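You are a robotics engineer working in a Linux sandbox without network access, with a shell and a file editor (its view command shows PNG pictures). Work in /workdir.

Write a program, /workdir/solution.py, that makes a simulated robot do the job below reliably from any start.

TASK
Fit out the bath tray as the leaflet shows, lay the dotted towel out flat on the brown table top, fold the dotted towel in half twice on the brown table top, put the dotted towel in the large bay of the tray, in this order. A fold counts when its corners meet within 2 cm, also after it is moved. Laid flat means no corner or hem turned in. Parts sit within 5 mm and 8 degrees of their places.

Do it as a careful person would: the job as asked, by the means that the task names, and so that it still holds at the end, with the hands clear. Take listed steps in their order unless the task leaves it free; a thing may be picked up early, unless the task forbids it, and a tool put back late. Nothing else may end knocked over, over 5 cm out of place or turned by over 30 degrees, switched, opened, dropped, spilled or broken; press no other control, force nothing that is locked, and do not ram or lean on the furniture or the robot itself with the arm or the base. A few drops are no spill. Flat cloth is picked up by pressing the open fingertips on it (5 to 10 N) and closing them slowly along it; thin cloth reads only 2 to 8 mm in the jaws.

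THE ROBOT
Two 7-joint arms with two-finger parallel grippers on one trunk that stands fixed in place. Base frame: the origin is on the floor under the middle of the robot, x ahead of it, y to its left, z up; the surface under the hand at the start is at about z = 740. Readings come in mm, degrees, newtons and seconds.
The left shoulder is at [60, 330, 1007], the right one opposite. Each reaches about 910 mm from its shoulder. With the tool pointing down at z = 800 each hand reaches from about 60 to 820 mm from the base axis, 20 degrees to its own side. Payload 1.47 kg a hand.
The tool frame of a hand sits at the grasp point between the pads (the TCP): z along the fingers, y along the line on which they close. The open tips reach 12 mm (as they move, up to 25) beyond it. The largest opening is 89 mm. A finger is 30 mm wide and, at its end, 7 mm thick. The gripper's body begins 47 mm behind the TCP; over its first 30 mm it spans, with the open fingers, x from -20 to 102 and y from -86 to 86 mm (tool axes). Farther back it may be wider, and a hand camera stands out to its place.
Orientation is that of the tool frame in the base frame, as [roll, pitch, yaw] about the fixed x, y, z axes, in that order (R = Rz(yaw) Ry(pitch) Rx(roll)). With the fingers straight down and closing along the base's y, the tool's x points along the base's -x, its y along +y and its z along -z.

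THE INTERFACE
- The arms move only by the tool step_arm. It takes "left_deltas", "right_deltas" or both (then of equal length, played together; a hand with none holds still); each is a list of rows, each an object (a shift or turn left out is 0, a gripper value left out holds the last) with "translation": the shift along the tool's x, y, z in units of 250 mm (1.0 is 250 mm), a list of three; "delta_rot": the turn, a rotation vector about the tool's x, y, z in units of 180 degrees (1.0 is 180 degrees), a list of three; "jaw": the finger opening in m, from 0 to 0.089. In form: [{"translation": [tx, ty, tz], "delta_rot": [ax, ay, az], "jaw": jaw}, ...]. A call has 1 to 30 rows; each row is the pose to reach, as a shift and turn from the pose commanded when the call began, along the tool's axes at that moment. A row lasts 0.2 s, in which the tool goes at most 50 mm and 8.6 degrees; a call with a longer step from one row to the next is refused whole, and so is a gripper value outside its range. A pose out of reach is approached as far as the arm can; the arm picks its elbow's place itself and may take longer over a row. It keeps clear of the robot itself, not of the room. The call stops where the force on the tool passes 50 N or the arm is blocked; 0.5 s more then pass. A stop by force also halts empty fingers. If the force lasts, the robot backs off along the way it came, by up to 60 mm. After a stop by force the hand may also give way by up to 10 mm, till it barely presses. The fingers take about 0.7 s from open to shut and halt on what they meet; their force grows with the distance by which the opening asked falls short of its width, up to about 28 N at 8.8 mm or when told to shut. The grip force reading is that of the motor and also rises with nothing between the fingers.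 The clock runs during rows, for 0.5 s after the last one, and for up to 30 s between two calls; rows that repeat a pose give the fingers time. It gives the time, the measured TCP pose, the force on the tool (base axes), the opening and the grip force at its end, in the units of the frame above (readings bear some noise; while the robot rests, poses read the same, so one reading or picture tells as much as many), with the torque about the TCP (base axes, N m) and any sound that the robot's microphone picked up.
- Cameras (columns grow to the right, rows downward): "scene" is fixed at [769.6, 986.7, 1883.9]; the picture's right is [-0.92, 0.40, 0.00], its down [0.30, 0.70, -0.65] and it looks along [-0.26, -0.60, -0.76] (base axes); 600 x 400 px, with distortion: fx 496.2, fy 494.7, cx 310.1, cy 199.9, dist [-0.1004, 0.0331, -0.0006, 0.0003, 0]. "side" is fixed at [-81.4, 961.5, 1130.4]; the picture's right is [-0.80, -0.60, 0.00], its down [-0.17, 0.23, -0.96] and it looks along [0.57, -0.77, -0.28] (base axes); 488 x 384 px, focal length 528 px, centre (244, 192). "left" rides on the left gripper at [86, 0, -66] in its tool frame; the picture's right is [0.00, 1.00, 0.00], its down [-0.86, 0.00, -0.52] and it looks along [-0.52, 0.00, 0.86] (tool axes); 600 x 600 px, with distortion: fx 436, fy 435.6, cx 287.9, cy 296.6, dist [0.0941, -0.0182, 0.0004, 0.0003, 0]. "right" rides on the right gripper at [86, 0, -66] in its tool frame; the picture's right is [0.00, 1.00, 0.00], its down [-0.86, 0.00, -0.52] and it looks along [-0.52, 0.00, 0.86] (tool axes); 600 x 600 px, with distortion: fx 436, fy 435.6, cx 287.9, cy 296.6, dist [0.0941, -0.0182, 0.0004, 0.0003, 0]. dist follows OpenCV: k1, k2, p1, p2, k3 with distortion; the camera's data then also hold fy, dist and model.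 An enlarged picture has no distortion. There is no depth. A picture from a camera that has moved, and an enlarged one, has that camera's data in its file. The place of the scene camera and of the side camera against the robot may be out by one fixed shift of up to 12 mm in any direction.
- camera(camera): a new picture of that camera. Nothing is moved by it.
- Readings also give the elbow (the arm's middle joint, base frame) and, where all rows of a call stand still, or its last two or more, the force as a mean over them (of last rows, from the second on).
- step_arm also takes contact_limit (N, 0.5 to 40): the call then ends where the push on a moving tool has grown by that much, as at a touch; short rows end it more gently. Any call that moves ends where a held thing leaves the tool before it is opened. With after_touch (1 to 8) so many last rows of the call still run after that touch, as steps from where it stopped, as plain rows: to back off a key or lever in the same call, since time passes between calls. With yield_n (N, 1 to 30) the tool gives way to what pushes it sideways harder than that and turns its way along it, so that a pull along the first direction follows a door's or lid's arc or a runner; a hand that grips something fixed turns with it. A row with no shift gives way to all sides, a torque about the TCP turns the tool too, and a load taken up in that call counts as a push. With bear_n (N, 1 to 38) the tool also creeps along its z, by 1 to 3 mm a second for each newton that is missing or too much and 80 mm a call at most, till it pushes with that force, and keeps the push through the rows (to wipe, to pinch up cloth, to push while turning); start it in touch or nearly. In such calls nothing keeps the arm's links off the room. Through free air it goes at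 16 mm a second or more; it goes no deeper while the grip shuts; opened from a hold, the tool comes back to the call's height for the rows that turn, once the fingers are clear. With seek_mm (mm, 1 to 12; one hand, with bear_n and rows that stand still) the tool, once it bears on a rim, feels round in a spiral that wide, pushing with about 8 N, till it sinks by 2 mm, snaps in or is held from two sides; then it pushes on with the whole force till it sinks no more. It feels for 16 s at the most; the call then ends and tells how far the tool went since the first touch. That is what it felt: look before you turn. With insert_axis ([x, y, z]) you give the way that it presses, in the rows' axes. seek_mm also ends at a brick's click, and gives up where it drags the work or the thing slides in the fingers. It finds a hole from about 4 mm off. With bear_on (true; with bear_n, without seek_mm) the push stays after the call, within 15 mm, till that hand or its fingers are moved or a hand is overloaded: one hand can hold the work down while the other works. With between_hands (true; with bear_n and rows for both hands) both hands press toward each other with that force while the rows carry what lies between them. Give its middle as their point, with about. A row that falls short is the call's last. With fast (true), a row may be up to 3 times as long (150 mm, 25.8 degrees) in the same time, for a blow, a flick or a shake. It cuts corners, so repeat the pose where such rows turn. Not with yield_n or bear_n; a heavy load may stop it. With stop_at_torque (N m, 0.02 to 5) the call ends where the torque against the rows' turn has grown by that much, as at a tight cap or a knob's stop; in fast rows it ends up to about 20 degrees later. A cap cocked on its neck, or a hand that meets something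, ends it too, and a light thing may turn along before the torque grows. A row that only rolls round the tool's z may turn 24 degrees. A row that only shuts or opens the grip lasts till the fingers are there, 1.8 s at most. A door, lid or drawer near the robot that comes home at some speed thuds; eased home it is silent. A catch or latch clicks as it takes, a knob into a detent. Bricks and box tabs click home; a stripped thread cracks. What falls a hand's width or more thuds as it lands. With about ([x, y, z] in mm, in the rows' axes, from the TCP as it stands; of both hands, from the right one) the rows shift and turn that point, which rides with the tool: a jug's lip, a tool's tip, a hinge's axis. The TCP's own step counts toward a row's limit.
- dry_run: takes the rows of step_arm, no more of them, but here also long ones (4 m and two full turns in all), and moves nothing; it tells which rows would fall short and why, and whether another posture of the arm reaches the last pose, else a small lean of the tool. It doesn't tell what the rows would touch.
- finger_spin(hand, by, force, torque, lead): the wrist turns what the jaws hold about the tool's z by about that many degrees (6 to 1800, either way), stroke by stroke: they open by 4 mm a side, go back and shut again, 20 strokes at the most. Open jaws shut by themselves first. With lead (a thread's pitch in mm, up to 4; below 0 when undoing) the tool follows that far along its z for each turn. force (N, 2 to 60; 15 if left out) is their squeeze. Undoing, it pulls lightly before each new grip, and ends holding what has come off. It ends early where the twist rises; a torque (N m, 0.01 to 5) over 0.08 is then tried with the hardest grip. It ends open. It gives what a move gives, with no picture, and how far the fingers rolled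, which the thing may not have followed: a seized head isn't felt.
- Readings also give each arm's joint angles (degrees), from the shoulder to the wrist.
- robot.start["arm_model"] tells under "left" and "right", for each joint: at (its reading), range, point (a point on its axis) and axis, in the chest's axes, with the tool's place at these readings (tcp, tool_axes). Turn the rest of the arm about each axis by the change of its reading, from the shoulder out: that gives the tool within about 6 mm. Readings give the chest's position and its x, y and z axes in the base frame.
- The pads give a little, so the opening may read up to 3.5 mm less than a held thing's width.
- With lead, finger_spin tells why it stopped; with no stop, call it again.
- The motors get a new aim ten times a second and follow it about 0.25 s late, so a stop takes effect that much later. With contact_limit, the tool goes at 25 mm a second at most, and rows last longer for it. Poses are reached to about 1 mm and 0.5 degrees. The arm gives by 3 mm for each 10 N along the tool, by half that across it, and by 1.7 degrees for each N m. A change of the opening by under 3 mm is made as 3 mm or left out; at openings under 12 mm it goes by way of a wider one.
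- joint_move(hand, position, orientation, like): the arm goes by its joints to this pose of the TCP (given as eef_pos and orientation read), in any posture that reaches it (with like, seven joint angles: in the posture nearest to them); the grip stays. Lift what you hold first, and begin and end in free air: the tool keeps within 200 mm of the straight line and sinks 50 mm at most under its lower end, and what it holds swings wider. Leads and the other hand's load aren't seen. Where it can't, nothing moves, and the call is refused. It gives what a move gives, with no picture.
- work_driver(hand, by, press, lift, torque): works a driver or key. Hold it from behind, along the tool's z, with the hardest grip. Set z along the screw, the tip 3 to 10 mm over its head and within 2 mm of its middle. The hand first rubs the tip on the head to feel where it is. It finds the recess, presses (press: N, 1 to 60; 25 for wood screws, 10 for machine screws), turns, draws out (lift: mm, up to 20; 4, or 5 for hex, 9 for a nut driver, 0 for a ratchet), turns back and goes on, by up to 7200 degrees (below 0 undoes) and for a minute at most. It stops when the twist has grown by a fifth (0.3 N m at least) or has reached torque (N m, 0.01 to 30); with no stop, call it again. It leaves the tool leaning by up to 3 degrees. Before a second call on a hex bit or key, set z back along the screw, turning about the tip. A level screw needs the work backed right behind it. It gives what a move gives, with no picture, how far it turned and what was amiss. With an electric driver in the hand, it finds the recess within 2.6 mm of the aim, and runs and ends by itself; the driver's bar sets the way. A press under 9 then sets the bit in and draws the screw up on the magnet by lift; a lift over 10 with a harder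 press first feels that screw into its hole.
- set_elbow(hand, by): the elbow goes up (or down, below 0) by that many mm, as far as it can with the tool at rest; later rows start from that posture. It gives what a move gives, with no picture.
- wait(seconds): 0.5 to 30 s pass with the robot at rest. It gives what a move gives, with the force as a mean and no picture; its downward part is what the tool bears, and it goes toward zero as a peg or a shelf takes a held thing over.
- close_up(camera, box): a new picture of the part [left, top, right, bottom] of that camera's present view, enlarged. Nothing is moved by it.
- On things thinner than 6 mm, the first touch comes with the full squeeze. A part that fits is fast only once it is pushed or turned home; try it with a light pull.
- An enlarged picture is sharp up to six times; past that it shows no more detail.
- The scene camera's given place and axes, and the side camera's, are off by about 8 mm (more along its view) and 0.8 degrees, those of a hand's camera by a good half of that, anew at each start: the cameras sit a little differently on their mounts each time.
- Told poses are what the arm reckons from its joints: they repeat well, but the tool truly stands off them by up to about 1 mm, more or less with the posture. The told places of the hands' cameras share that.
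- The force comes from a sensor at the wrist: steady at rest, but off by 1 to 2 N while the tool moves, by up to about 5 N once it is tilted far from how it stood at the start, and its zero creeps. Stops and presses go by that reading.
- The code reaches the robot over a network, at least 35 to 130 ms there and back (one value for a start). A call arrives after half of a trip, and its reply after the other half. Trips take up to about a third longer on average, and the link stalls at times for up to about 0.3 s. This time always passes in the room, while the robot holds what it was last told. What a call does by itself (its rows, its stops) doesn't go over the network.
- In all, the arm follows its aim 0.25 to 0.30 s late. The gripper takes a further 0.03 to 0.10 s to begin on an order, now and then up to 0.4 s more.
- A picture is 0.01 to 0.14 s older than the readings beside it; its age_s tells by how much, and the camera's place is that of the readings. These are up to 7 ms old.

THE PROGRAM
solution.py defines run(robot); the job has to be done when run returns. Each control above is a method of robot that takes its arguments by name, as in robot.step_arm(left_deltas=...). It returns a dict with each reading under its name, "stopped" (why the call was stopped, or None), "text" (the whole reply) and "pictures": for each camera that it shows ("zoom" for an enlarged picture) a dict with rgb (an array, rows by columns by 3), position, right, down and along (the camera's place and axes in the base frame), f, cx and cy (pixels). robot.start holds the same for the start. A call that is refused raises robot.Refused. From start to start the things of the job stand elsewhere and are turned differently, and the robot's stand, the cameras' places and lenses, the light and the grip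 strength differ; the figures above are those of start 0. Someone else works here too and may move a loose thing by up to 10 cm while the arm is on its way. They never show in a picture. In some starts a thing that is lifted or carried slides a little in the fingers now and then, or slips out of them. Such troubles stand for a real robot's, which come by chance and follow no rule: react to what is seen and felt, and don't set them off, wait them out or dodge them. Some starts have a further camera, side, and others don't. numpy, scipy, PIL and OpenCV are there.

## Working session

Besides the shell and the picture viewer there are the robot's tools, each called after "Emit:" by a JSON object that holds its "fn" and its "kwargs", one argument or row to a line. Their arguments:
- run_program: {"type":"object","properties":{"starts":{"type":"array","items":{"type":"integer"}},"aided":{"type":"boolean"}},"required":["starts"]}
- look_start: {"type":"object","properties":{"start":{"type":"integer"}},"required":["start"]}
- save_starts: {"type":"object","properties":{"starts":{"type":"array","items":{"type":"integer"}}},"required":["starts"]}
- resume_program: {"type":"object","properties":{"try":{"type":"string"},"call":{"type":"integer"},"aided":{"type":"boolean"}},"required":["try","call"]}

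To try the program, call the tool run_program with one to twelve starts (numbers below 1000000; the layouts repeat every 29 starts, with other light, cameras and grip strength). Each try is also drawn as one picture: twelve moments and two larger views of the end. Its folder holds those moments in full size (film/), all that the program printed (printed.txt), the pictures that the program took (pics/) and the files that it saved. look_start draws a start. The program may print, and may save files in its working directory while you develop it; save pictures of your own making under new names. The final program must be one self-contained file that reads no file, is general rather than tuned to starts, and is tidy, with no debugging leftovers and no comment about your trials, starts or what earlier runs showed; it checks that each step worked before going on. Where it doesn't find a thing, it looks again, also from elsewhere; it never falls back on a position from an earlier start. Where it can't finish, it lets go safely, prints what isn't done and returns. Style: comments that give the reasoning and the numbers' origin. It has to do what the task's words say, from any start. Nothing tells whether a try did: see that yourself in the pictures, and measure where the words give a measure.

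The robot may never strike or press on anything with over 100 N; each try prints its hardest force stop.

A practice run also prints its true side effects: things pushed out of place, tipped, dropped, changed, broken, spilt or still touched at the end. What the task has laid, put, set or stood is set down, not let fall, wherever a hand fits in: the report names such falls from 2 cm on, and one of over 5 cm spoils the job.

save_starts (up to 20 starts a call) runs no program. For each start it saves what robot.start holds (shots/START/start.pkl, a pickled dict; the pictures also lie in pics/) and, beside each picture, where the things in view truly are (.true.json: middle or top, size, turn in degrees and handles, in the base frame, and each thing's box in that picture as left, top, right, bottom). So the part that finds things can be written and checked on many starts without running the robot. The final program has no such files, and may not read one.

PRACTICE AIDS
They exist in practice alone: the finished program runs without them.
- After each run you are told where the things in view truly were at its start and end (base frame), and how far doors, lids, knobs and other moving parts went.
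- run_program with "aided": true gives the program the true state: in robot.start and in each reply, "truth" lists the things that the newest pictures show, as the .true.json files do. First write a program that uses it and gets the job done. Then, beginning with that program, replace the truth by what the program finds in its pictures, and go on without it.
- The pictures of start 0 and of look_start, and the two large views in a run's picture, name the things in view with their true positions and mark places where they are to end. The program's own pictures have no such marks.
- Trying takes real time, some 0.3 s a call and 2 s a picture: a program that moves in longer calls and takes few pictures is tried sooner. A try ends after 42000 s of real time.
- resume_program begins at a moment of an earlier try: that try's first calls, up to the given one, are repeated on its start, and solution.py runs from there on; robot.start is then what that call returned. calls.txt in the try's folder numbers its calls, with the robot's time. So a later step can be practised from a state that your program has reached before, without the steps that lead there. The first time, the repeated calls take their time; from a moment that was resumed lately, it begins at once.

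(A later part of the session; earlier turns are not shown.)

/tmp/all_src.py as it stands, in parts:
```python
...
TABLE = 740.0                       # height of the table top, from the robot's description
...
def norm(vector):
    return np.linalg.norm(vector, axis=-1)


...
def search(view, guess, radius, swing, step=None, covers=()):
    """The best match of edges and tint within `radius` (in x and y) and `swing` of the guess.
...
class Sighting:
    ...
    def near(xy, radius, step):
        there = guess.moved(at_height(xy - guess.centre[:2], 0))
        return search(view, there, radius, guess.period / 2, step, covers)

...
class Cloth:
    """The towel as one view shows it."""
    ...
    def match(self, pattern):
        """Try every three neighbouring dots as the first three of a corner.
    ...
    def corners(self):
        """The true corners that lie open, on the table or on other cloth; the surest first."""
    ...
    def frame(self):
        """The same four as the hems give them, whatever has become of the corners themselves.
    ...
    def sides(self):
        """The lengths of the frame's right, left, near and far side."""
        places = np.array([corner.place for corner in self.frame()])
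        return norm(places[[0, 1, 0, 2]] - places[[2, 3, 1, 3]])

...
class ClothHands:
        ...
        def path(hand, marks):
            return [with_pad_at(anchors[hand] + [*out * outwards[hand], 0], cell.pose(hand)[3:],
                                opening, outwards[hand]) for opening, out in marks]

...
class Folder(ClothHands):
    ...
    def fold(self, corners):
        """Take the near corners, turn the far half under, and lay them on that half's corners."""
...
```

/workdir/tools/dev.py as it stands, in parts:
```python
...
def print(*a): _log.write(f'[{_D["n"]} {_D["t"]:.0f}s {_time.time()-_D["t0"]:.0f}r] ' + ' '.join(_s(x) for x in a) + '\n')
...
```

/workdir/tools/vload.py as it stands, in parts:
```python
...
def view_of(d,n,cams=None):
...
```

```bash
cd /workdir && cat > /tmp/t4.py <<'EOF'
exec(open('/workdir/tools/vload.py').read())
import re,ast
items=[]
for d in sorted(glob.glob('/workdir/runs/04[3-7]_*')+glob.glob('/workdir/runs/038_*')):
    st=None
    for l in open(d+'/log.txt'):
        s=l.split('] ',1)[-1].strip()
        if re.match(r'> (fold|spread|unfold|smooth)( |$)',s): st=None; fresh=re.match(r'> fold( |$)',s) is not None
        if s.startswith('> fold_again') and fresh: st='strip'; fresh=False
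        if s.startswith('> stow'): st='packet'
        if s.startswith('> inspect'): st='bay'
        if s.startswith('TOP') and st:
            items.append((os.path.basename(d),int(re.search(r'view(\d+)',s).group(1)),st)); st=None
pickle.dump(items,open('/tmp/items.pkl','wb'))
for r,n,st in items:
    if st!=sys.argv[1]: continue
    try: v=view_of(r,n)
    except Exception: continue
    C=np.array(v.raw['dotted towel']['own_corners'],float); cen=np.array(v.raw['dotted towel']['centre'][:2])
    top={'strip':TABLE+5,'packet':TABLE+9,'bay':TABLE+15}[st]
    cl=Cloth(v,cen,330,top); fr=cl.frame(); cs=cl.corners()
    o=f'{r[:3]}:{r[9:]}:{n} {cl.sides().round().astype(int)}'
    for k in ((0,1) if st=='strip' else (min(range(4),key=lambda k:norm(fr[k].place-np.median(C[:,:2],0))),)):
        f=fr[k].place; near=np.argsort(norm(C[:,:2]-f))[:2 if st=='strip' else 4]; near=near[np.argsort(-C[near,2])]
        gap=max(norm(C[i]-C[j]) for i in near for j in near)
        o+=f' || gap{gap:.0f} m{fr[k].missing:.0f} true '+' '.join(f'{p[0]:.0f},{p[1]:.0f}' for p in C[near,:2]-f)+' seen '+' '.join(f'{(c.place-f)[0]:.0f},{(c.place-f)[1]:.0f}({c.score:.2f})' for c in cs if norm(c.place-f)<60)
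    print(o)
EOF
python3 /tmp/t4.py strip
```

```text
038:232:68 [166 174 405 413] || gap30 m16 true 24,3 -2,17 seen -2,17(1.00) || gap160 m2 true 111,-112 0,0 seen 1,1(0.99) -3,-35(0.64)
038:232:71 [166 169 407 416] || gap30 m17 true 24,4 -2,18 seen -2,17(1.00) || gap159 m1 true 109,-112 -2,-1 seen -1,1(0.94) -3,-36(0.65) -2,-57(0.68)
038:234:65 [154 140 419 415] || gap6 m4 true 0,7 -2,9 seen -1,7(0.90) -5,37(0.66) || gap14 m1 true 4,-7 -6,2 seen -6,-56(0.83) 5,-2(0.84) 43,2(0.65) 29,-27(0.62)
038:234:66 [154 140 418 415] || gap6 m4 true 0,7 -2,9 seen -1,7(0.90) -12,56(0.62) -8,30(0.63) || gap14 m1 true 5,-6 -5,3 seen -6,-56(0.84) 43,2(0.66) 5,-1(0.85)
038:234:67 [155 140 418 415] || gap6 m3 true 0,7 -2,9 seen -1,7(0.92) -5,37(0.63) || gap14 m1 true 4,-6 -6,3 seen -6,-56(0.84) 5,-1(0.84) 43,2(0.67) 35,-44(0.63)
038:235:65 [164 148 426 409] || gap9 m21 true 12,16 21,17 seen -10,55(0.63) || gap32 m18 true 29,-1 1,-13 seen 26,0(0.63) 49,0(0.65)
038:235:68 [165 148 404 417] || gap9 m20 true 13,16 22,18 seen -10,55(0.64) || gap41 m1 true 25,-1 -15,-0 seen -16,-6(0.81) 48,11(0.72) 5,-44(0.67)
038:235:71 [166 125 418 418] || gap9 m20 true 12,14 21,17 seen -6,32(0.64) -10,54(0.64) || gap47 m30 true -32,-53 9,-43 seen 33,-43(0.79) 52,-30(0.71)
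038:236:71 [169 170 409 415] || gap31 m12 true 31,-1 4,7 seen 5,34(0.67) 31,34(0.63) || gap27 m22 true 16,-17 32,2 seen 13,-18(0.68) 46,-16(0.66)
038:237:73 [181 175 404 408] || gap54 m38 true 4,40 45,5 seen 4,39(1.00) 46,6(0.67) || gap36 m23 true 10,-21 33,7 seen 36,4(0.65) 8,-40(0.80)
038:237:74 [181 174 403 408] || gap54 m38 true 4,39 45,4 seen 4,39(1.00) 45,6(0.68) || gap36 m23 true 10,-21 33,7 seen 7,-41(0.80) 36,4(0.64)
038:238:72 [158 154 404 409] || gap18 m9 true 12,9 13,1 seen 6,4(0.97) -4,26(0.62) -1,54(0.68) || gap5 m2 true 2,-5 6,-6 seen 2,1(0.98) -8,-36(0.64)
038:238:75 [158 152 398 415] || gap18 m10 true 11,11 12,3 seen 6,6(0.98) -4,27(0.63) -1,55(0.66) 28,-1(0.64) || gap8 m3 true -2,-8 2,-14 seen -4,-1(0.96) -8,-59(0.74) 20,-52(0.89) 54,5(0.69) 46,-27(0.69)
038:238:78 [158 152 377 419] || gap18 m10 true 11,11 12,3 seen 6,5(0.98) -4,27(0.63) -1,55(0.76) 28,-1(0.67) || gap5 m2 true -0,-4 -1,-3 seen -1,-46(0.86) 22,-36(0.78) 34,0(0.75)
038:240:73 [157 159 409 409] || gap11 m1 true 2,-0 -2,10 seen -1,8(0.95) 0,32(0.73) || gap5 m3 true 1,-5 3,-2 seen -0,-5(0.99) -5,-50(0.76) -5,-28(0.66)
038:242:67 [161 169 425 414] || gap3 m9 true 5,9 2,10 seen 2,1(0.76) -8,23(0.63) -8,51(0.73) || gap37 m18 true 28,-2 -3,-20 seen -6,-57(0.86) -5,-35(0.77)
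038:242:68 [162 170 425 414] || gap3 m9 true 5,9 2,10 seen 3,2(0.77) -8,23(0.62) -8,52(0.67) || gap37 m18 true 28,-1 -3,-19 seen -4,-35(0.81) -6,-56(0.62)
038:242:69 [162 169 425 414] || gap3 m9 true 6,10 3,11 seen 3,1(0.77) -7,23(0.63) -7,51(0.75) || gap37 m18 true 28,-1 -3,-19 seen -5,-35(0.77) -6,-56(0.76)
038:243:74 [159 158 410 416] || gap14 m5 true 1,7 12,1 seen 12,-2(0.74) 10,55(0.71) 8,35(0.69) || gap23 m2 true 7,-12 3,3 seen -8,-53(0.65) 3,-6(0.98)
038:243:77 [159 156 389 420] || gap14 m5 true 1,7 11,0 seen 11,-3(0.77) 7,34(0.69) || gap37 m3 true 23,-13 -1,1 seen -4,-54(0.71) -3,-15(0.95) 39,1(0.65)
038:243:80 [159 157 388 421] || gap14 m4 true -1,6 10,0 seen 11,-3(0.78) 8,55(0.67) 6,34(0.65) || gap34 m2 true 21,-8 -1,-5 seen -2,-11(0.99) -4,-37(0.62)
038:245:81 [161 161 408 411] || gap21 m8 true 1,16 8,-2 seen 1,12(1.00) 24,41(0.83) || gap7 m7 true 7,-10 3,-4 seen 4,-5(0.94) -5,-26(0.66) -5,-54(0.79)
043:240:10 [159 159 410 414] || gap11 m1 true 3,2 5,-1 seen 1,-2(1.00) -4,50(0.63) || gap4 m1 true -1,0 0,0 seen -2,1(1.00) -5,-38(0.64)
044:240:10 [159 159 410 416] || gap11 m1 true 2,5 2,-0 seen 0,-0(1.00) -4,50(0.62) || gap5 m0 true 0,1 0,-0 seen -1,1(1.00) -4,-38(0.67)
045:240:10 [158 159 409 416] || gap11 m1 true 2,3 1,-1 seen 0,-1(1.00) -4,49(0.65) || gap5 m0 true 1,0 1,0 seen -0,1(1.00) -4,-38(0.69)
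046:240:631 [157 160 413 415] || gap14 m2 true 3,5 -1,0 seen 1,0(0.98) -3,49(0.69) -2,20(0.74) || gap14 m0 true 0,-2 3,-10 seen 0,2(1.00) -5,-40(0.72)
047:270:122 [158 151 404 414] || gap3 m4 true 4,6 2,4 seen 5,2(0.99) 1,39(0.64) || gap9 m5 true 0,-11 -2,-18 seen 0,-8(0.76) -3,-33(0.65) 4,-57(0.72)
047:271:100 [157 158 408 414] || gap23 m2 true 18,9 -3,1 seen 1,8(0.72) || gap23 m1 true 4,-18 0,1 seen -2,1(0.90) 2,-40(0.64)
047:272:238 [160 158 414 414] || gap31 m1 true 24,21 -0,1 seen 7,-1(1.00) 31,-10(0.81) 3,26(0.70) 57,-3(0.74) 5,55(0.72) || gap4 m2 true 2,-1 -2,-2 seen 1,1(0.99) -5,-37(0.68) -5,-57(0.66)
047:277:61 [159 160 407 417] || gap18 m1 true 14,5 -3,0 seen 26,41(0.69) || gap10 m1 true 6,-1 -3,2 seen -0,0(0.93) 5,-50(0.70)
047:283:62 [158 160 412 414] || gap7 m2 true -0,-0 3,5 seen -4,-0(1.00) -4,37(0.68) || gap8 m4 true 4,-5 3,-8 seen 2,-2(1.00) -3,-27(0.69) -3,-54(0.62)
047:283:144 [165 171 410 417] || gap43 m1 true 37,15 0,-3 seen 1,-3(0.80) 22,-6(0.90) 21,14(0.76) 20,52(0.68) || gap25 m5 true 27,-7 2,-6 seen 25,0(0.84) 18,-39(0.73)
047:287:68 [158 158 413 416] || gap6 m0 true -2,4 -1,-1 seen -2,3(1.00) -4,39(0.67) || gap2 m3 true 0,-2 1,-3 seen 0,-0(0.82) -6,-48(0.63)
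047:287:90 [158 161 409 417] || gap5 m1 true -2,1 1,3 seen -1,0(1.00) -4,24(0.65) -2,52(0.69) || gap3 m3 true -0,-2 2,-1 seen -1,1(0.85) -6,-36(0.63)
047:287:117 [160 159 408 415] || gap13 m3 true 2,14 2,2 seen 2,3(0.65) -3,36(0.69) 0,59(0.65) || gap4 m2 true 1,-1 1,-1 seen 0,2(0.90) -1,-35(0.67)
047:288:58 [159 159 411 417] || gap5 m1 true -1,3 2,6 seen -0,-4(1.00) -4,36(0.65) -3,57(0.64) || gap7 m3 true 2,-3 2,-3 seen 3,-0(1.00) -5,-51(0.63)
047:288:87 [158 157 408 417] || gap4 m0 true 0,1 0,4 seen -1,-3(0.80) -4,34(0.65) || gap18 m6 true 8,-10 -4,-5 seen -5,-26(0.82) -6,-53(0.62)
047:288:131 [159 158 407 419] || gap8 m3 true 0,5 4,0 seen -0,5(0.79) -3,50(0.68) || gap25 m3 true 12,-13 2,-0 seen 0,-13(0.95) -4,-51(0.68)
047:290:71 [158 157 410 415] || gap6 m2 true -2,1 2,4 seen -2,-2(1.00) -5,36(0.63) || gap4 m2 true -4,-3 -0,-3 seen -5,-1(1.00) -7,-24(0.63)
047:290:103 [160 158 408 416] || gap2 m1 true 0,2 0,3 seen -1,0(0.99) -5,36(0.64) -3,57(0.65) || gap4 m0 true 1,-3 -2,-1 seen 0,1(1.00) -2,-51(0.65) -2,-26(0.66)
```

```bash
cd /workdir && wc -l src/* && cat src/h_towel.py
```

```text
   238 src/a_rig.py
   165 src/b_models.py
   256 src/c_vision.py
   113 src/d_scene.py
   393 src/e_cell.py
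   379 src/f_parts.py
   200 src/g_cloth.py
   455 src/h_towel.py
   531 src/i_fold.py
    17 src/z_run.py
  2747 total


# ---------------------------------------------------------------------------------------------
# Handling cloth
# ---------------------------------------------------------------------------------------------

LAYER = 1.9             # the cloth's thickness, as the fingertips feel it
BITE = 36.0             # how far in from a corner the inner finger comes down
SKEWS = (0, 10, -10, 20, -20)
AHEAD, LEFTWARD = np.eye(2)
SHUTTING = np.r_[np.linspace(OPEN, 0, 14), 0, 0]    # openings, one a row, that shut the jaws slowly

# Ways to get a finger under cloth: the hand's lean, by how much a hem overhangs the table, and
# how deep the finger goes. The lesser ones are for a table close to the robot.
SCOOPS = ((45, 38, 41), (35, 30, 30), (25, 23, 20))


def fingertips(pose):
    """The middle of the shut fingers' ends (30 by 14), at the height of their lowest edge."""
    axes = tool_axes(pose)
    return pose[:3] + axes[:, 2] * tip_length(0) - UP * (abs(axes[2, :2]) @ [15, 7])


def tip_pose(hand, point, heading, lean=(0, 0), kept=np.zeros(2)):
    """The pose with the shut fingertips at this point, turned and leant as the arm needs it.

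    Its lean in the direction `kept` is not lessened for that.
    """
    pose = off_the_stops(hand, np.array([*point, heading, *lean], float))
    outward = unit(pose[:2] - shoulder(hand)[:2])
    for _ in range(40):
        pose[:3] += point - fingertips(pose)
        spare = spare_reach(hand, pose)
        if 7 < spare < 500:
            break
        change = outward * np.sign(100 - spare)
        pose[4:] += unit(change - min(change @ kept, 0) * kept)
    return pose


def pad_end(pose, opening, side):
    """The lower edge of the pad that stands to this side."""
    axes = tool_axes(pose)
    return pose[:3] + axes @ [0, np.sign(axes[:2, 1] @ side) * opening / 2, tip_length(opening)]


def with_pad_at(point, attitude, opening, side):
    """The pose with this heading and lean that has that edge at the point."""
    pose = np.array([*point, *attitude], float)
    return shifted(pose, point - pad_end(pose, opening, side))


def arms_meet(poses, margin=0):
    """Seen from above, a wrist has to stay 130 from the other forearm, and the hands 8 apart."""
    wrists = {hand: (pose[:3] - 247 * tool_axes(pose)[:, 2])[:2] for hand, pose in poses.items()}
    arms = min(norm(np.linspace(wrists[hand], shoulder(hand)[:2]) - wrists[OTHER[hand]]).min()
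               for hand in SIDE)
    hands = clearance(poses['left'], 30, np.vstack(hand_parts(poses['right'], 30)), floor=False)
    return min(arms - 130, hands - 8) < margin


def lean_apart(poses, hands):
    """Lean these hands to their own sides, about their fingertips, till the arms are clear."""
    poses = dict(poses)
    for hand in list(hands) * 14:
        pose = poses[hand]
        if -SIDE[hand] * pose[5] > 34 or not arms_meet(poses):
            break
        poses[hand] = tip_pose(hand, fingertips(pose), pose[3], pose[4:] - [0, 3 * SIDE[hand]])
    return poses


def kept_apart(ways):
    """The same ways, with the hands leaning apart wherever two come close."""
    if len(ways) == 1:
        return ways
    stages = [lean_apart(zip(ways, poses), SIDE) for poses in zip(*ways.values())]
    return {hand: [stage[hand] for stage in stages] for hand in ways}


class Pinch:
    """A hand's way to take cloth, with the jaws closing along the tip's inward way.

    The inner finger comes down `bite` in from the edge and stays, while the outer one sweeps
    the edge up to it. `facing` is the side to which the hand's camera looks.
    """

    lean = 0

    def __init__(self, hand, tip, facing, layers=1):
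        self.hand, self.tip, self.facing, self.layers = hand, tip, facing, layers
        self.bite = BITE + 8 * (layers - 1)     # the outer layers have farther to go round
        self.opening, self.jaws = self.bite + 10, self.bite * tip.inward
        shut, wide = at_height([tip.bite(self.bite), tip.bite(self.bite / 2 - 5)], TABLE)
        heading = in_range(hand, [*wide, angle_of(tip.inward) + 90 * facing, 0, 0])[3]
        self.hover = tip_pose(hand, wide + 140 * UP, heading)
        self.inward, lean = toward(self.hover[3] - 90 * facing), 0
        for point, opening in ((shut, 0), (wide, self.opening)):
            straddle = self.straddle(layers * LAYER - 1, opening)
            lean = tip_pose(hand, point, heading, lean + straddle, self.inward)[4:] - straddle
        self.pose = tip_pose(hand, wide, heading, lean, self.inward)
        self.strain = norm(self.pose[4:])
        # Lifting straight up would drag the towel along.
        self.lifted = tip_pose(hand, shut + [*12 * self.inward, 24], heading)
        # On which side of the jaws, along the tool's x, a true corner's long hem comes out.
        self.long_side = 0 if tip.hems is None else -np.sign(toward(self.pose[3]) @ tip.hems[0])

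    def straddle(self, step, opening):
        """The lean that has the outer finger on the table and the inner one a step higher."""
        return np.degrees(step / (max(opening, 0.3 * self.opening) + 7)) * self.inward


class Scoop:
    """A hand's way to take cloth by its faces, where it hangs over the table's edge.

    The hand leans inward. Its lower finger goes down past the hem, in under it and up, and
    stays there while the upper one shuts. Unlike a pinch, this puts no lasting bend in the cloth
    and cannot miss a layer. The grip is a tip on a hem, with its place given from the corner.
    """

    long_side = 0

    def __init__(self, hand, corner, grip, facing, layers, edge, lean, depth):
        self.hand, self.corner, self.facing, self.lean = hand, corner, facing, lean
        self.rest = grip, facing, layers, edge, lean, depth
        self.tip, inward = grip.moved(corner.place), grip.inward
        tip, sideways = self.tip, grip.is_sideways
        # The pad, 30 wide, keeps 5 from the table. Its face must not push the hem away, and a
        # side hem droops by 17 across it.
        room = min(edge - 5 - 15 * abs(inward[1]) - tip.place[0], 6 + 8 * layers)
        under = min(np.inf if sideways else room / inward[0],
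                    (depth - 17 * sideways) * np.tan(np.radians(lean)) - 3)
        self.bite = under + 3.5
        # Where the jaws leave the cloth, from the corner; shutting on a hem draws it in a little.
        self.jaws = grip.bite(self.bite + 4 * layers * (abs(inward).max() > 0.9))
        heading = in_range(hand, [*tip.place, TABLE, angle_of(inward) + 90 * facing, 0, 0])[3]
        marks = [(-8, 70, OPEN), (-8, -0.4 * depth, OPEN), (under, -depth, OPEN), (under, 0, OPEN)]
        marks += [(self.bite, 8, opening) for opening in (OPEN, *SHUTTING[:-1])]
        poses = [with_pad_at(at_height(tip.bite(along), TABLE + height), [heading, *lean * inward],
                             opening, -inward) for along, height, opening in marks]
        self.way, self.shutting, self.pose = poses[:5], poses[4:], poses[-1]
        self.hover = shifted(poses[0], [55 * sideways, 0, 0])   # or a finger would hide the hem

    def at(self, corner):
        return Scoop(self.hand, corner, *self.rest)


class ClothHands:
    """Looks at the towel, takes it, carries it and lets go of it."""

    def __init__(self, cell):
        self.cell = cell
        self.centre = None      # about where the towel is
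        self.holds = {}         # by hand: the pinch with which it has the towel

    # Looking -----------------------------------------------------------------------------------

    def find(self):
        cell = self.cell
        for lookouts in (LOOKOUTS, MORE_LOOKOUTS):
            if len(cell.heap) == 0:
                cell.note_heap([view for hand in SIDE for view in cell.scan(hand, lookouts)])
        if len(cell.heap) == 0:
            raise Trouble('the towel was not found')
        self.centre, cell.heap = np.median(cell.heap, 0)[:2], np.empty((0, 3))

    def overview(self, height=520, top=TABLE + LAYER):
        """See the whole towel from above, with a hand that holds nothing."""
        cell = self.cell
        if self.centre is None:
            self.find()
        far_right = self.centre[1] < max(-180, cell.things[TRAY].centre[1] + 143)
        hand = 'right' if 'left' in self.holds or far_right and not self.holds else 'left'
        if OTHER[hand] not in self.holds:
            cell.park(OTHER[hand])
        for _ in range(3):
            # Aimed short of the middle, as the fingers fill the picture's lowest third.
            point = at_height(self.centre - 0.22 * height * AHEAD, TABLE)
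            view = cell.look_at(hand, point, height, 180, 10)
            cloth = Cloth(view, self.centre, 330, top + 1, cell.hand_parts(OTHER[hand]))
            if cloth.area < 5000:
                self.centre = None
                raise Trouble('the towel is no longer where it was')
            last, self.centre = self.centre, cloth.box().mean(0)
            if self.holds or not cloth.cut.any() or norm(self.centre - last) < 15:
                break
        return cloth

    def look_closely(self, grasp):
        """Go over the place with open jaws and look again."""
        cell, hand = self.cell, grasp.hand
        self.make_room(hand, grasp.pose, grasp.hover)
        cell.travel(hand, grasp.hover, OPEN)
        return Cloth(cell.look(hand), grasp.tip.bite(20), 110, covers=cell.hand_parts(OTHER[hand]))

    def aim(self, pinch, leeway):
        """The pinch as a close look has it; a single corner or a side hem is measured anew."""
        hand, tip, cloth = pinch.hand, pinch.tip, self.look_closely(pinch)
        if pinch.layers > 1 and tip.is_sideways:
            nearest = max(tip.place[0] - 55, self.cell.table_edge + 25)
            return self.fitting(hand, cloth.onto_side(tip, nearest), pinch.facing, 2)
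        for seen in cloth.tips() if pinch.layers == 1 else ():
            shift = norm(seen.place - tip.place)
            if shift < leeway and seen.inward @ tip.inward > 0.6:
                aimed = Pinch(hand, seen, pinch.facing)
                better = seen.hems is not None or tip.hems is None or shift > 10
                return aimed if better and self.can_pinch(aimed) else pinch
        if not cloth.is_at(tip.bite(pinch.bite)):
            raise Trouble('the towel has moved')
        return pinch

    # Taking and letting go ---------------------------------------------------------------------

    def is_clear(self, hand, way, opening):
        points = self.cell.obstacles()
        return (all(reachable(hand, pose) for pose in way)
                and all(clearance(pose, opening, points) > 2 for pose in way[::-1]))

    def first_clear(self, plans, opening=10):
        for ways in map(kept_apart, plans):
            if all(self.is_clear(hand, way, opening) for hand, way in ways.items()):
                return ways
        raise Trouble('there is no room to lay the towel')

    def can_pinch(self, pinch, margin=0):
        """Leant by more than 10 degrees, a pad's far end stands 5 mm off the cloth."""
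        opening = pinch.opening + 2 * (pinch.layers - 1 + margin)
        return (pinch.strain + margin < 10.5 and pinch.pose[0] > self.cell.table_edge
                and self.is_clear(pinch.hand, [pinch.hover, pinch.pose], opening))

    def fitting(self, hand, tip, facing, layers, margin=0):
        """The pinch at this tip, a little askew if there is no room for it otherwise."""
        tips = [Tip(tip.place, toward(angle_of(tip.inward) + skew)) for skew in SKEWS]
        pinches = [Pinch(hand, each, facing, layers) for each in tips]
        return next((pinch for pinch in pinches if self.can_pinch(pinch, margin)), pinches[0])

    def make_room(self, hand, *way):
        """Get the other hand out of the way of these poses: it parks, or leans if it has cloth."""
        cell, other = self.cell, OTHER[hand]
        for pose in way:
            poses = {hand: pose, other: cell.pose(other)}
            if other in self.holds and arms_meet(poses):
                leant = lean_apart(poses, [other])[other]
                cell.move(self.first_clear({other: [shifted(leant, rise * UP)]}
                                           for rise in (0, 20, 40)))
            elif other not in self.holds and arms_meet(poses, 35):
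                cell.park(other)

    def touch(self, hand, pose, opening, height):
        """Feel down toward a pose from that far above; gives it as it is at the first touch."""
        cell = self.cell
        cell.move({hand: shifted(pose, height * UP)}, opening=opening)
        cell.glide({hand: shifted(pose, -5 * UP)}, step=4, contact_limit=3)
        return lifted_to(pose, cell.place(hand)[2] + 0.3 * max(cell.force(hand)[2], 0))

    def close_on(self, pinch):
        """Press the open fingertips down, shut them slowly and lift what they have."""
        cell, hand, widest = self.cell, pinch.hand, pinch.opening
        self.make_room(hand, pinch.pose, pinch.lifted)
        pose = self.touch(hand, pinch.pose, widest, 20 if pinch.tip.score > 0.6 else 45)
        anchor = pad_end(pose, widest, pinch.inward)
        gap = np.clip(pad_end(pose, widest, -pinch.inward)[2] - TABLE - 1, 0, 9) * pinch.tip.free

        def standing(opening):
            leant = pose + [0, 0, 0, 0, *pinch.straddle(gap, opening)]
            return shifted(leant, anchor - pad_end(leant, opening, pinch.inward))

        if gap > LAYER:
            anchor = pad_end(self.touch(hand, standing(widest), widest, 6), widest, pinch.inward)
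        openings = np.r_[widest, np.linspace(widest, 0, int(widest / 6) + 2), 0, 0]
        # Arm and pads give 0.45 mm a newton, so 3.5 mm past the first touch press with 8 N. The
        # fingers are a row late, and a row that moved them alone would wait for them.
        path = [shifted(standing(opening), (0.4 * (row % 2) - 3.7) * UP)
                for row, opening in enumerate([widest, *openings[:-1]])]
        cell.play({hand: path}, openings)
        cell.glide({hand: pinch.lifted}, step=15)
        if self.has_cloth(hand):
            self.holds[hand] = pinch

    def has_cloth(self, hand):
        return 1.0 < self.cell.opening(hand) < 22

    def take(self, *pinches):
        """Pinch with one hand after the other; one that misses looks and tries again."""
        if not all(map(self.can_pinch, pinches)):
            raise Trouble('the hands cannot take the towel where it lies')
        for pinch in pinches:
            for leeway in (25, 50, 50):
                if pinch.hand not in self.holds:
                    self.close_on(self.aim(pinch, leeway))
            if pinch.hand not in self.holds:
                raise Trouble(f'the {pinch.hand} hand does not get hold of the towel')

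    def grasp_for(self, hand, corner, grip, facing, layers=1):
        """The best scoop that has room once the corner is slid out, else a pinch where it lies."""
        edge, points = self.cell.table_edge, np.vstack([self.cell.obstacles(), PLATE])
        for lean, overhang, depth in SCOOPS:
            # Staggered layers need a deeper bite. But from 30 on a hem may droop straight down,
            # and a finger that comes from the side would then crumple it.
            overhang = 26 if grip.is_sideways else min(overhang, 27 + 3 * layers)
            scoop = Scoop(hand, corner.moved([edge - overhang - corner.place[0], 0]), grip, facing,
                          layers, edge, lean, depth)
            if scoop.bite > 9 and all(
                    reachable(hand, pose) and clearance(pose, OPEN, points, floor=False) > 2
                    for pose in (scoop.hover, *scoop.way)):
                return scoop
        return self.fitting(hand, grip.moved(corner.place), facing, layers)

    def take_by_faces(self, corners, grasps, top=TABLE + LAYER):
        """Slide these corners out to where their scoops want them, and take them; pinch the rest."""
        cell, edge = self.cell, self.cell.table_edge
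        presses, shifts, scoops = {}, {}, {}
        for corner, grasp in zip(corners, grasps):
            if grasp.lean:
                # The fingers press 17 from the table's edge at the least; the cloth lags by 3.
                # Slid by one end, a strip turns, and its corner goes a tenth farther than they do.
                shift = (grasp.corner.place - corner.place) * (1 - 0.1 * grasp.tip.is_sideways)
                press = edge + 17 - min(shift[0], 0), grasp.tip.bite(40)[1] - shift[1]
                presses[grasp.hand] = Tip(np.array(press), grasp.tip.inward)
                shifts[grasp.hand], scoops[grasp.hand] = [shift + 3 * unit(shift)], grasp
        if scoops:
            self.slide(presses, shifts, top, 0)
            for hand, scoop in scoops.items():
                scoops[hand] = scoop.at(self.look_closely(scoop).onto_side(scoop.corner, edge + 5))
            cell.move({hand: scoop.way for hand, scoop in scoops.items()}, step=14)
            cell.play({hand: each.shutting for hand, each in scoops.items()}, SHUTTING)
            self.holds.update(scoops)
            if not all(map(self.has_cloth, scoops)):
                raise Trouble('the towel was not caught at the edge of the table')
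        self.take(*(grasp for grasp in grasps if not grasp.lean))

    def carry(self, ways, step=30):
        self.cell.move(ways, step=step)
        if not all(map(self.has_cloth, self.holds)):
            raise Trouble('the towel slipped out')

    def let_go(self, hand, outward):
        """Open, and lay the end that stood in the jaws over outward, as the cloth keeps a bend.

        The inner finger stays at first, then swings round the bend so as not to drag, and pats
        the end down.
        """
        cell, pose = self.cell, self.cell.pose(hand)
        root = at_height(fingertips(pose), TABLE)
        openings = np.array([10, 20, 30, 30])
        marks = [(0, 7), *zip(openings / 2, [8] * 4), (15, 18), (29, 18), (37, 10), (39, 0)]
        points = [root + [*out * outward, rise] for out, rise in marks]
        # Close to the leaflet the hand leans away from it, and at worst leaves the swing out.
        way = self.first_clear(({hand: [tip_pose(hand, point, pose[3], (lean, 0))
                                        for point in points[:count]]}
                                for count in (9, 6) for lean in (0, 10, 20, 30)),
                               30)[hand]
        self.make_room(hand, way[0])
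        if norm(pose - way[0]) > 4:
            cell.glide({hand: way[0]})
        cell.play({hand: way[1:5]}, openings)
        self.holds.pop(hand, None)
        if way[6:]:
            cell.glide({hand: way[5:]}, step=6, contact_limit=5)
        cell.move({hand: [backed_off(cell.pose(hand), 40), backed_off(way[3], 100)]})

    def withdraw(self, outwards):
        """Open, and draw these hands' outer fingers out level from under the cloth."""
        cell, anchors = self.cell, {}
        for hand, outward in outwards.items():
            anchors[hand] = pad_end(cell.pose(hand), 0, outward)
            self.holds.pop(hand, None)

        def path(hand, marks):
            return [with_pad_at(anchors[hand] + [*out * outwards[hand], 0], cell.pose(hand)[3:],
                                opening, outwards[hand]) for opening, out in marks]

        cell.play({hand: path(hand, [(0, 0), (12, 0), (12, 0), (24, 0), (24, 0)]) for hand in outwards}, [12, 12, 24, 24, 24])
        self.probe('opened')
        cell.play({hand: path(hand, [(24, 8), (34, 16), (44, 24), (44, 32)]) for hand in outwards}, [34, 44, 44, 44])
        self.probe('out')
        cell.glide({hand: [tip_pose(hand, anchors[hand] + [*30 * outward, rise], cell.pose(hand)[3],
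                                    cell.pose(hand)[4:]) for rise in (30, 110)]
                    for hand, outward in outwards.items()}, step=25)

    def probe(self, tag):
        pass

    # Smoothing ---------------------------------------------------------------------------------

    def iron(self, edges, top=TABLE + LAYER, depth=55):
        """Flatten what is curled or turned over at these hands' edges, whose top is that high.

        It is a pinch played backward: the inner finger holds the cloth down `depth` in, while
        the outer one skims outward, rising a little to lift a hook over, and pats the very edge.
        """
        cell = self.cell
        ahead = np.r_[depth - 20, depth - 20, np.linspace(depth - 20, 2, int(depth / 8)), 2, 2, 2]
        openings = depth - 7 - ahead        # the finger's end is 7 thick
        heights = np.interp(ahead, (2, 11, 23, 40), (2, 5, 3.5, 3))
        heights[-2:] = -4

        def way(hand, edge, facing, tilt):
            pin = at_height(edge.bite(depth), top - 2.5)
            heading = in_range(hand, [*pin, angle_of(edge.inward) + 90 * facing, 0, 0])[3]
            upright = tip_pose(hand, at_height(edge.bite(depth / 2), top), heading,
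                               tilt * toward(heading))
            poses = []
            for opening, height in zip(np.r_[openings[0], openings[:-1]], np.r_[3, heights[:-1]]):
                lean = min((height + 1) / (opening + 7), 0.14)
                pose = upright.copy()
                pose[4:] -= (np.degrees(lean) + upright[4:] @ edge.inward) * edge.inward
                lift = 7 * max(lean, 0) + 15 * abs(tool_axes(pose)[2, 0])
                poses.append(shifted(pose, pin + lift * UP - pad_end(pose, opening, edge.inward)))
            return [shifted(poses[0], 7 * UP), *poses, shifted(poses[-1], 15 * UP)]

        ways = {}
        for skew, (hand, edge) in itertools.product(SKEWS, edges.items()):
            if hand in ways:
                continue
            edge = Tip(edge.place, toward(angle_of(edge.inward) + skew))
            options = [way(hand, edge, facing, tilt) for tilt in (0, 8, -8) for facing in (1, -1)]
            heading = cell.pose(hand)[3]
            for each in sorted(options, key=lambda way: 20 * norm(way[-1][4:])
                               + abs(way[0][3] - heading)):
                if self.is_clear(hand, [each[0], each[-2]], depth - 9):
                    ways.setdefault(hand, each)
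        together = len(ways) == 2 and not arms_meet({hand: way[0] for hand, way in ways.items()})
        for group in [ways] if together else [{hand: ways[hand]} for hand in ways]:
            for hand, poses in group.items():
                self.make_room(hand, poses[0])
                cell.travel(hand, shifted(poses[0], 45 * UP), openings[0])
            cell.move({hand: poses[0] for hand, poses in group.items()}, step=25)
            cell.play(group, np.r_[openings[0], openings, openings[-1]])
            cell.move({hand: shifted(poses[-1], 80 * UP) for hand, poses in group.items()})

    def point_at(self, hand, corner, top, depth):
        """Bring the shut fingers over the cloth inside a corner; gives the pose that is on it."""
        cell, point = self.cell, at_height(corner.bite(depth), top)
        for spin, lean in itertools.product((90, 135, 45, 0), (0, 12, 24)):
            headings = [in_range(hand, [*point, heading, 0, 0])[3]
                        for heading in angle_of(corner.inward) + spin + np.array([0, 180])]
            for heading in sorted(headings, key=lambda heading: abs(heading - cell.pose(hand)[3])):
                pose = tip_pose(hand, point, heading, -lean * corner.inward)
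                if self.is_clear(hand, [pose], 25):
                    self.make_room(hand, pose, shifted(pose, 100 * UP))
                    cell.travel(hand, shifted(pose, 60 * UP), 0)
                    return pose
        raise Trouble(f'the {hand} hand cannot get at a corner')

    def slide(self, corners, shifts, top=TABLE + LAYER, depth=34):
        """Press these hands' fingertips on inside corners, and take the cloth through shifts."""
        cell, ways = self.cell, {}
        for hand, corner in corners.items():
            pose = self.touch(hand, self.point_at(hand, corner, top - 2, depth), 0, 18)
            marks = np.repeat([(0, 0), *shifts[hand]], 2, 0)    # 2 mm past the touch are 4 N
            ways[hand] = [shifted(pose, [*shift, -2]) for shift in marks]
            ways[hand].append(shifted(ways[hand][-1], 16 * UP))
        cell.move(ways, step=9)
        cell.move({hand: shifted(way[-1], 75 * UP) for hand, way in ways.items()})
```

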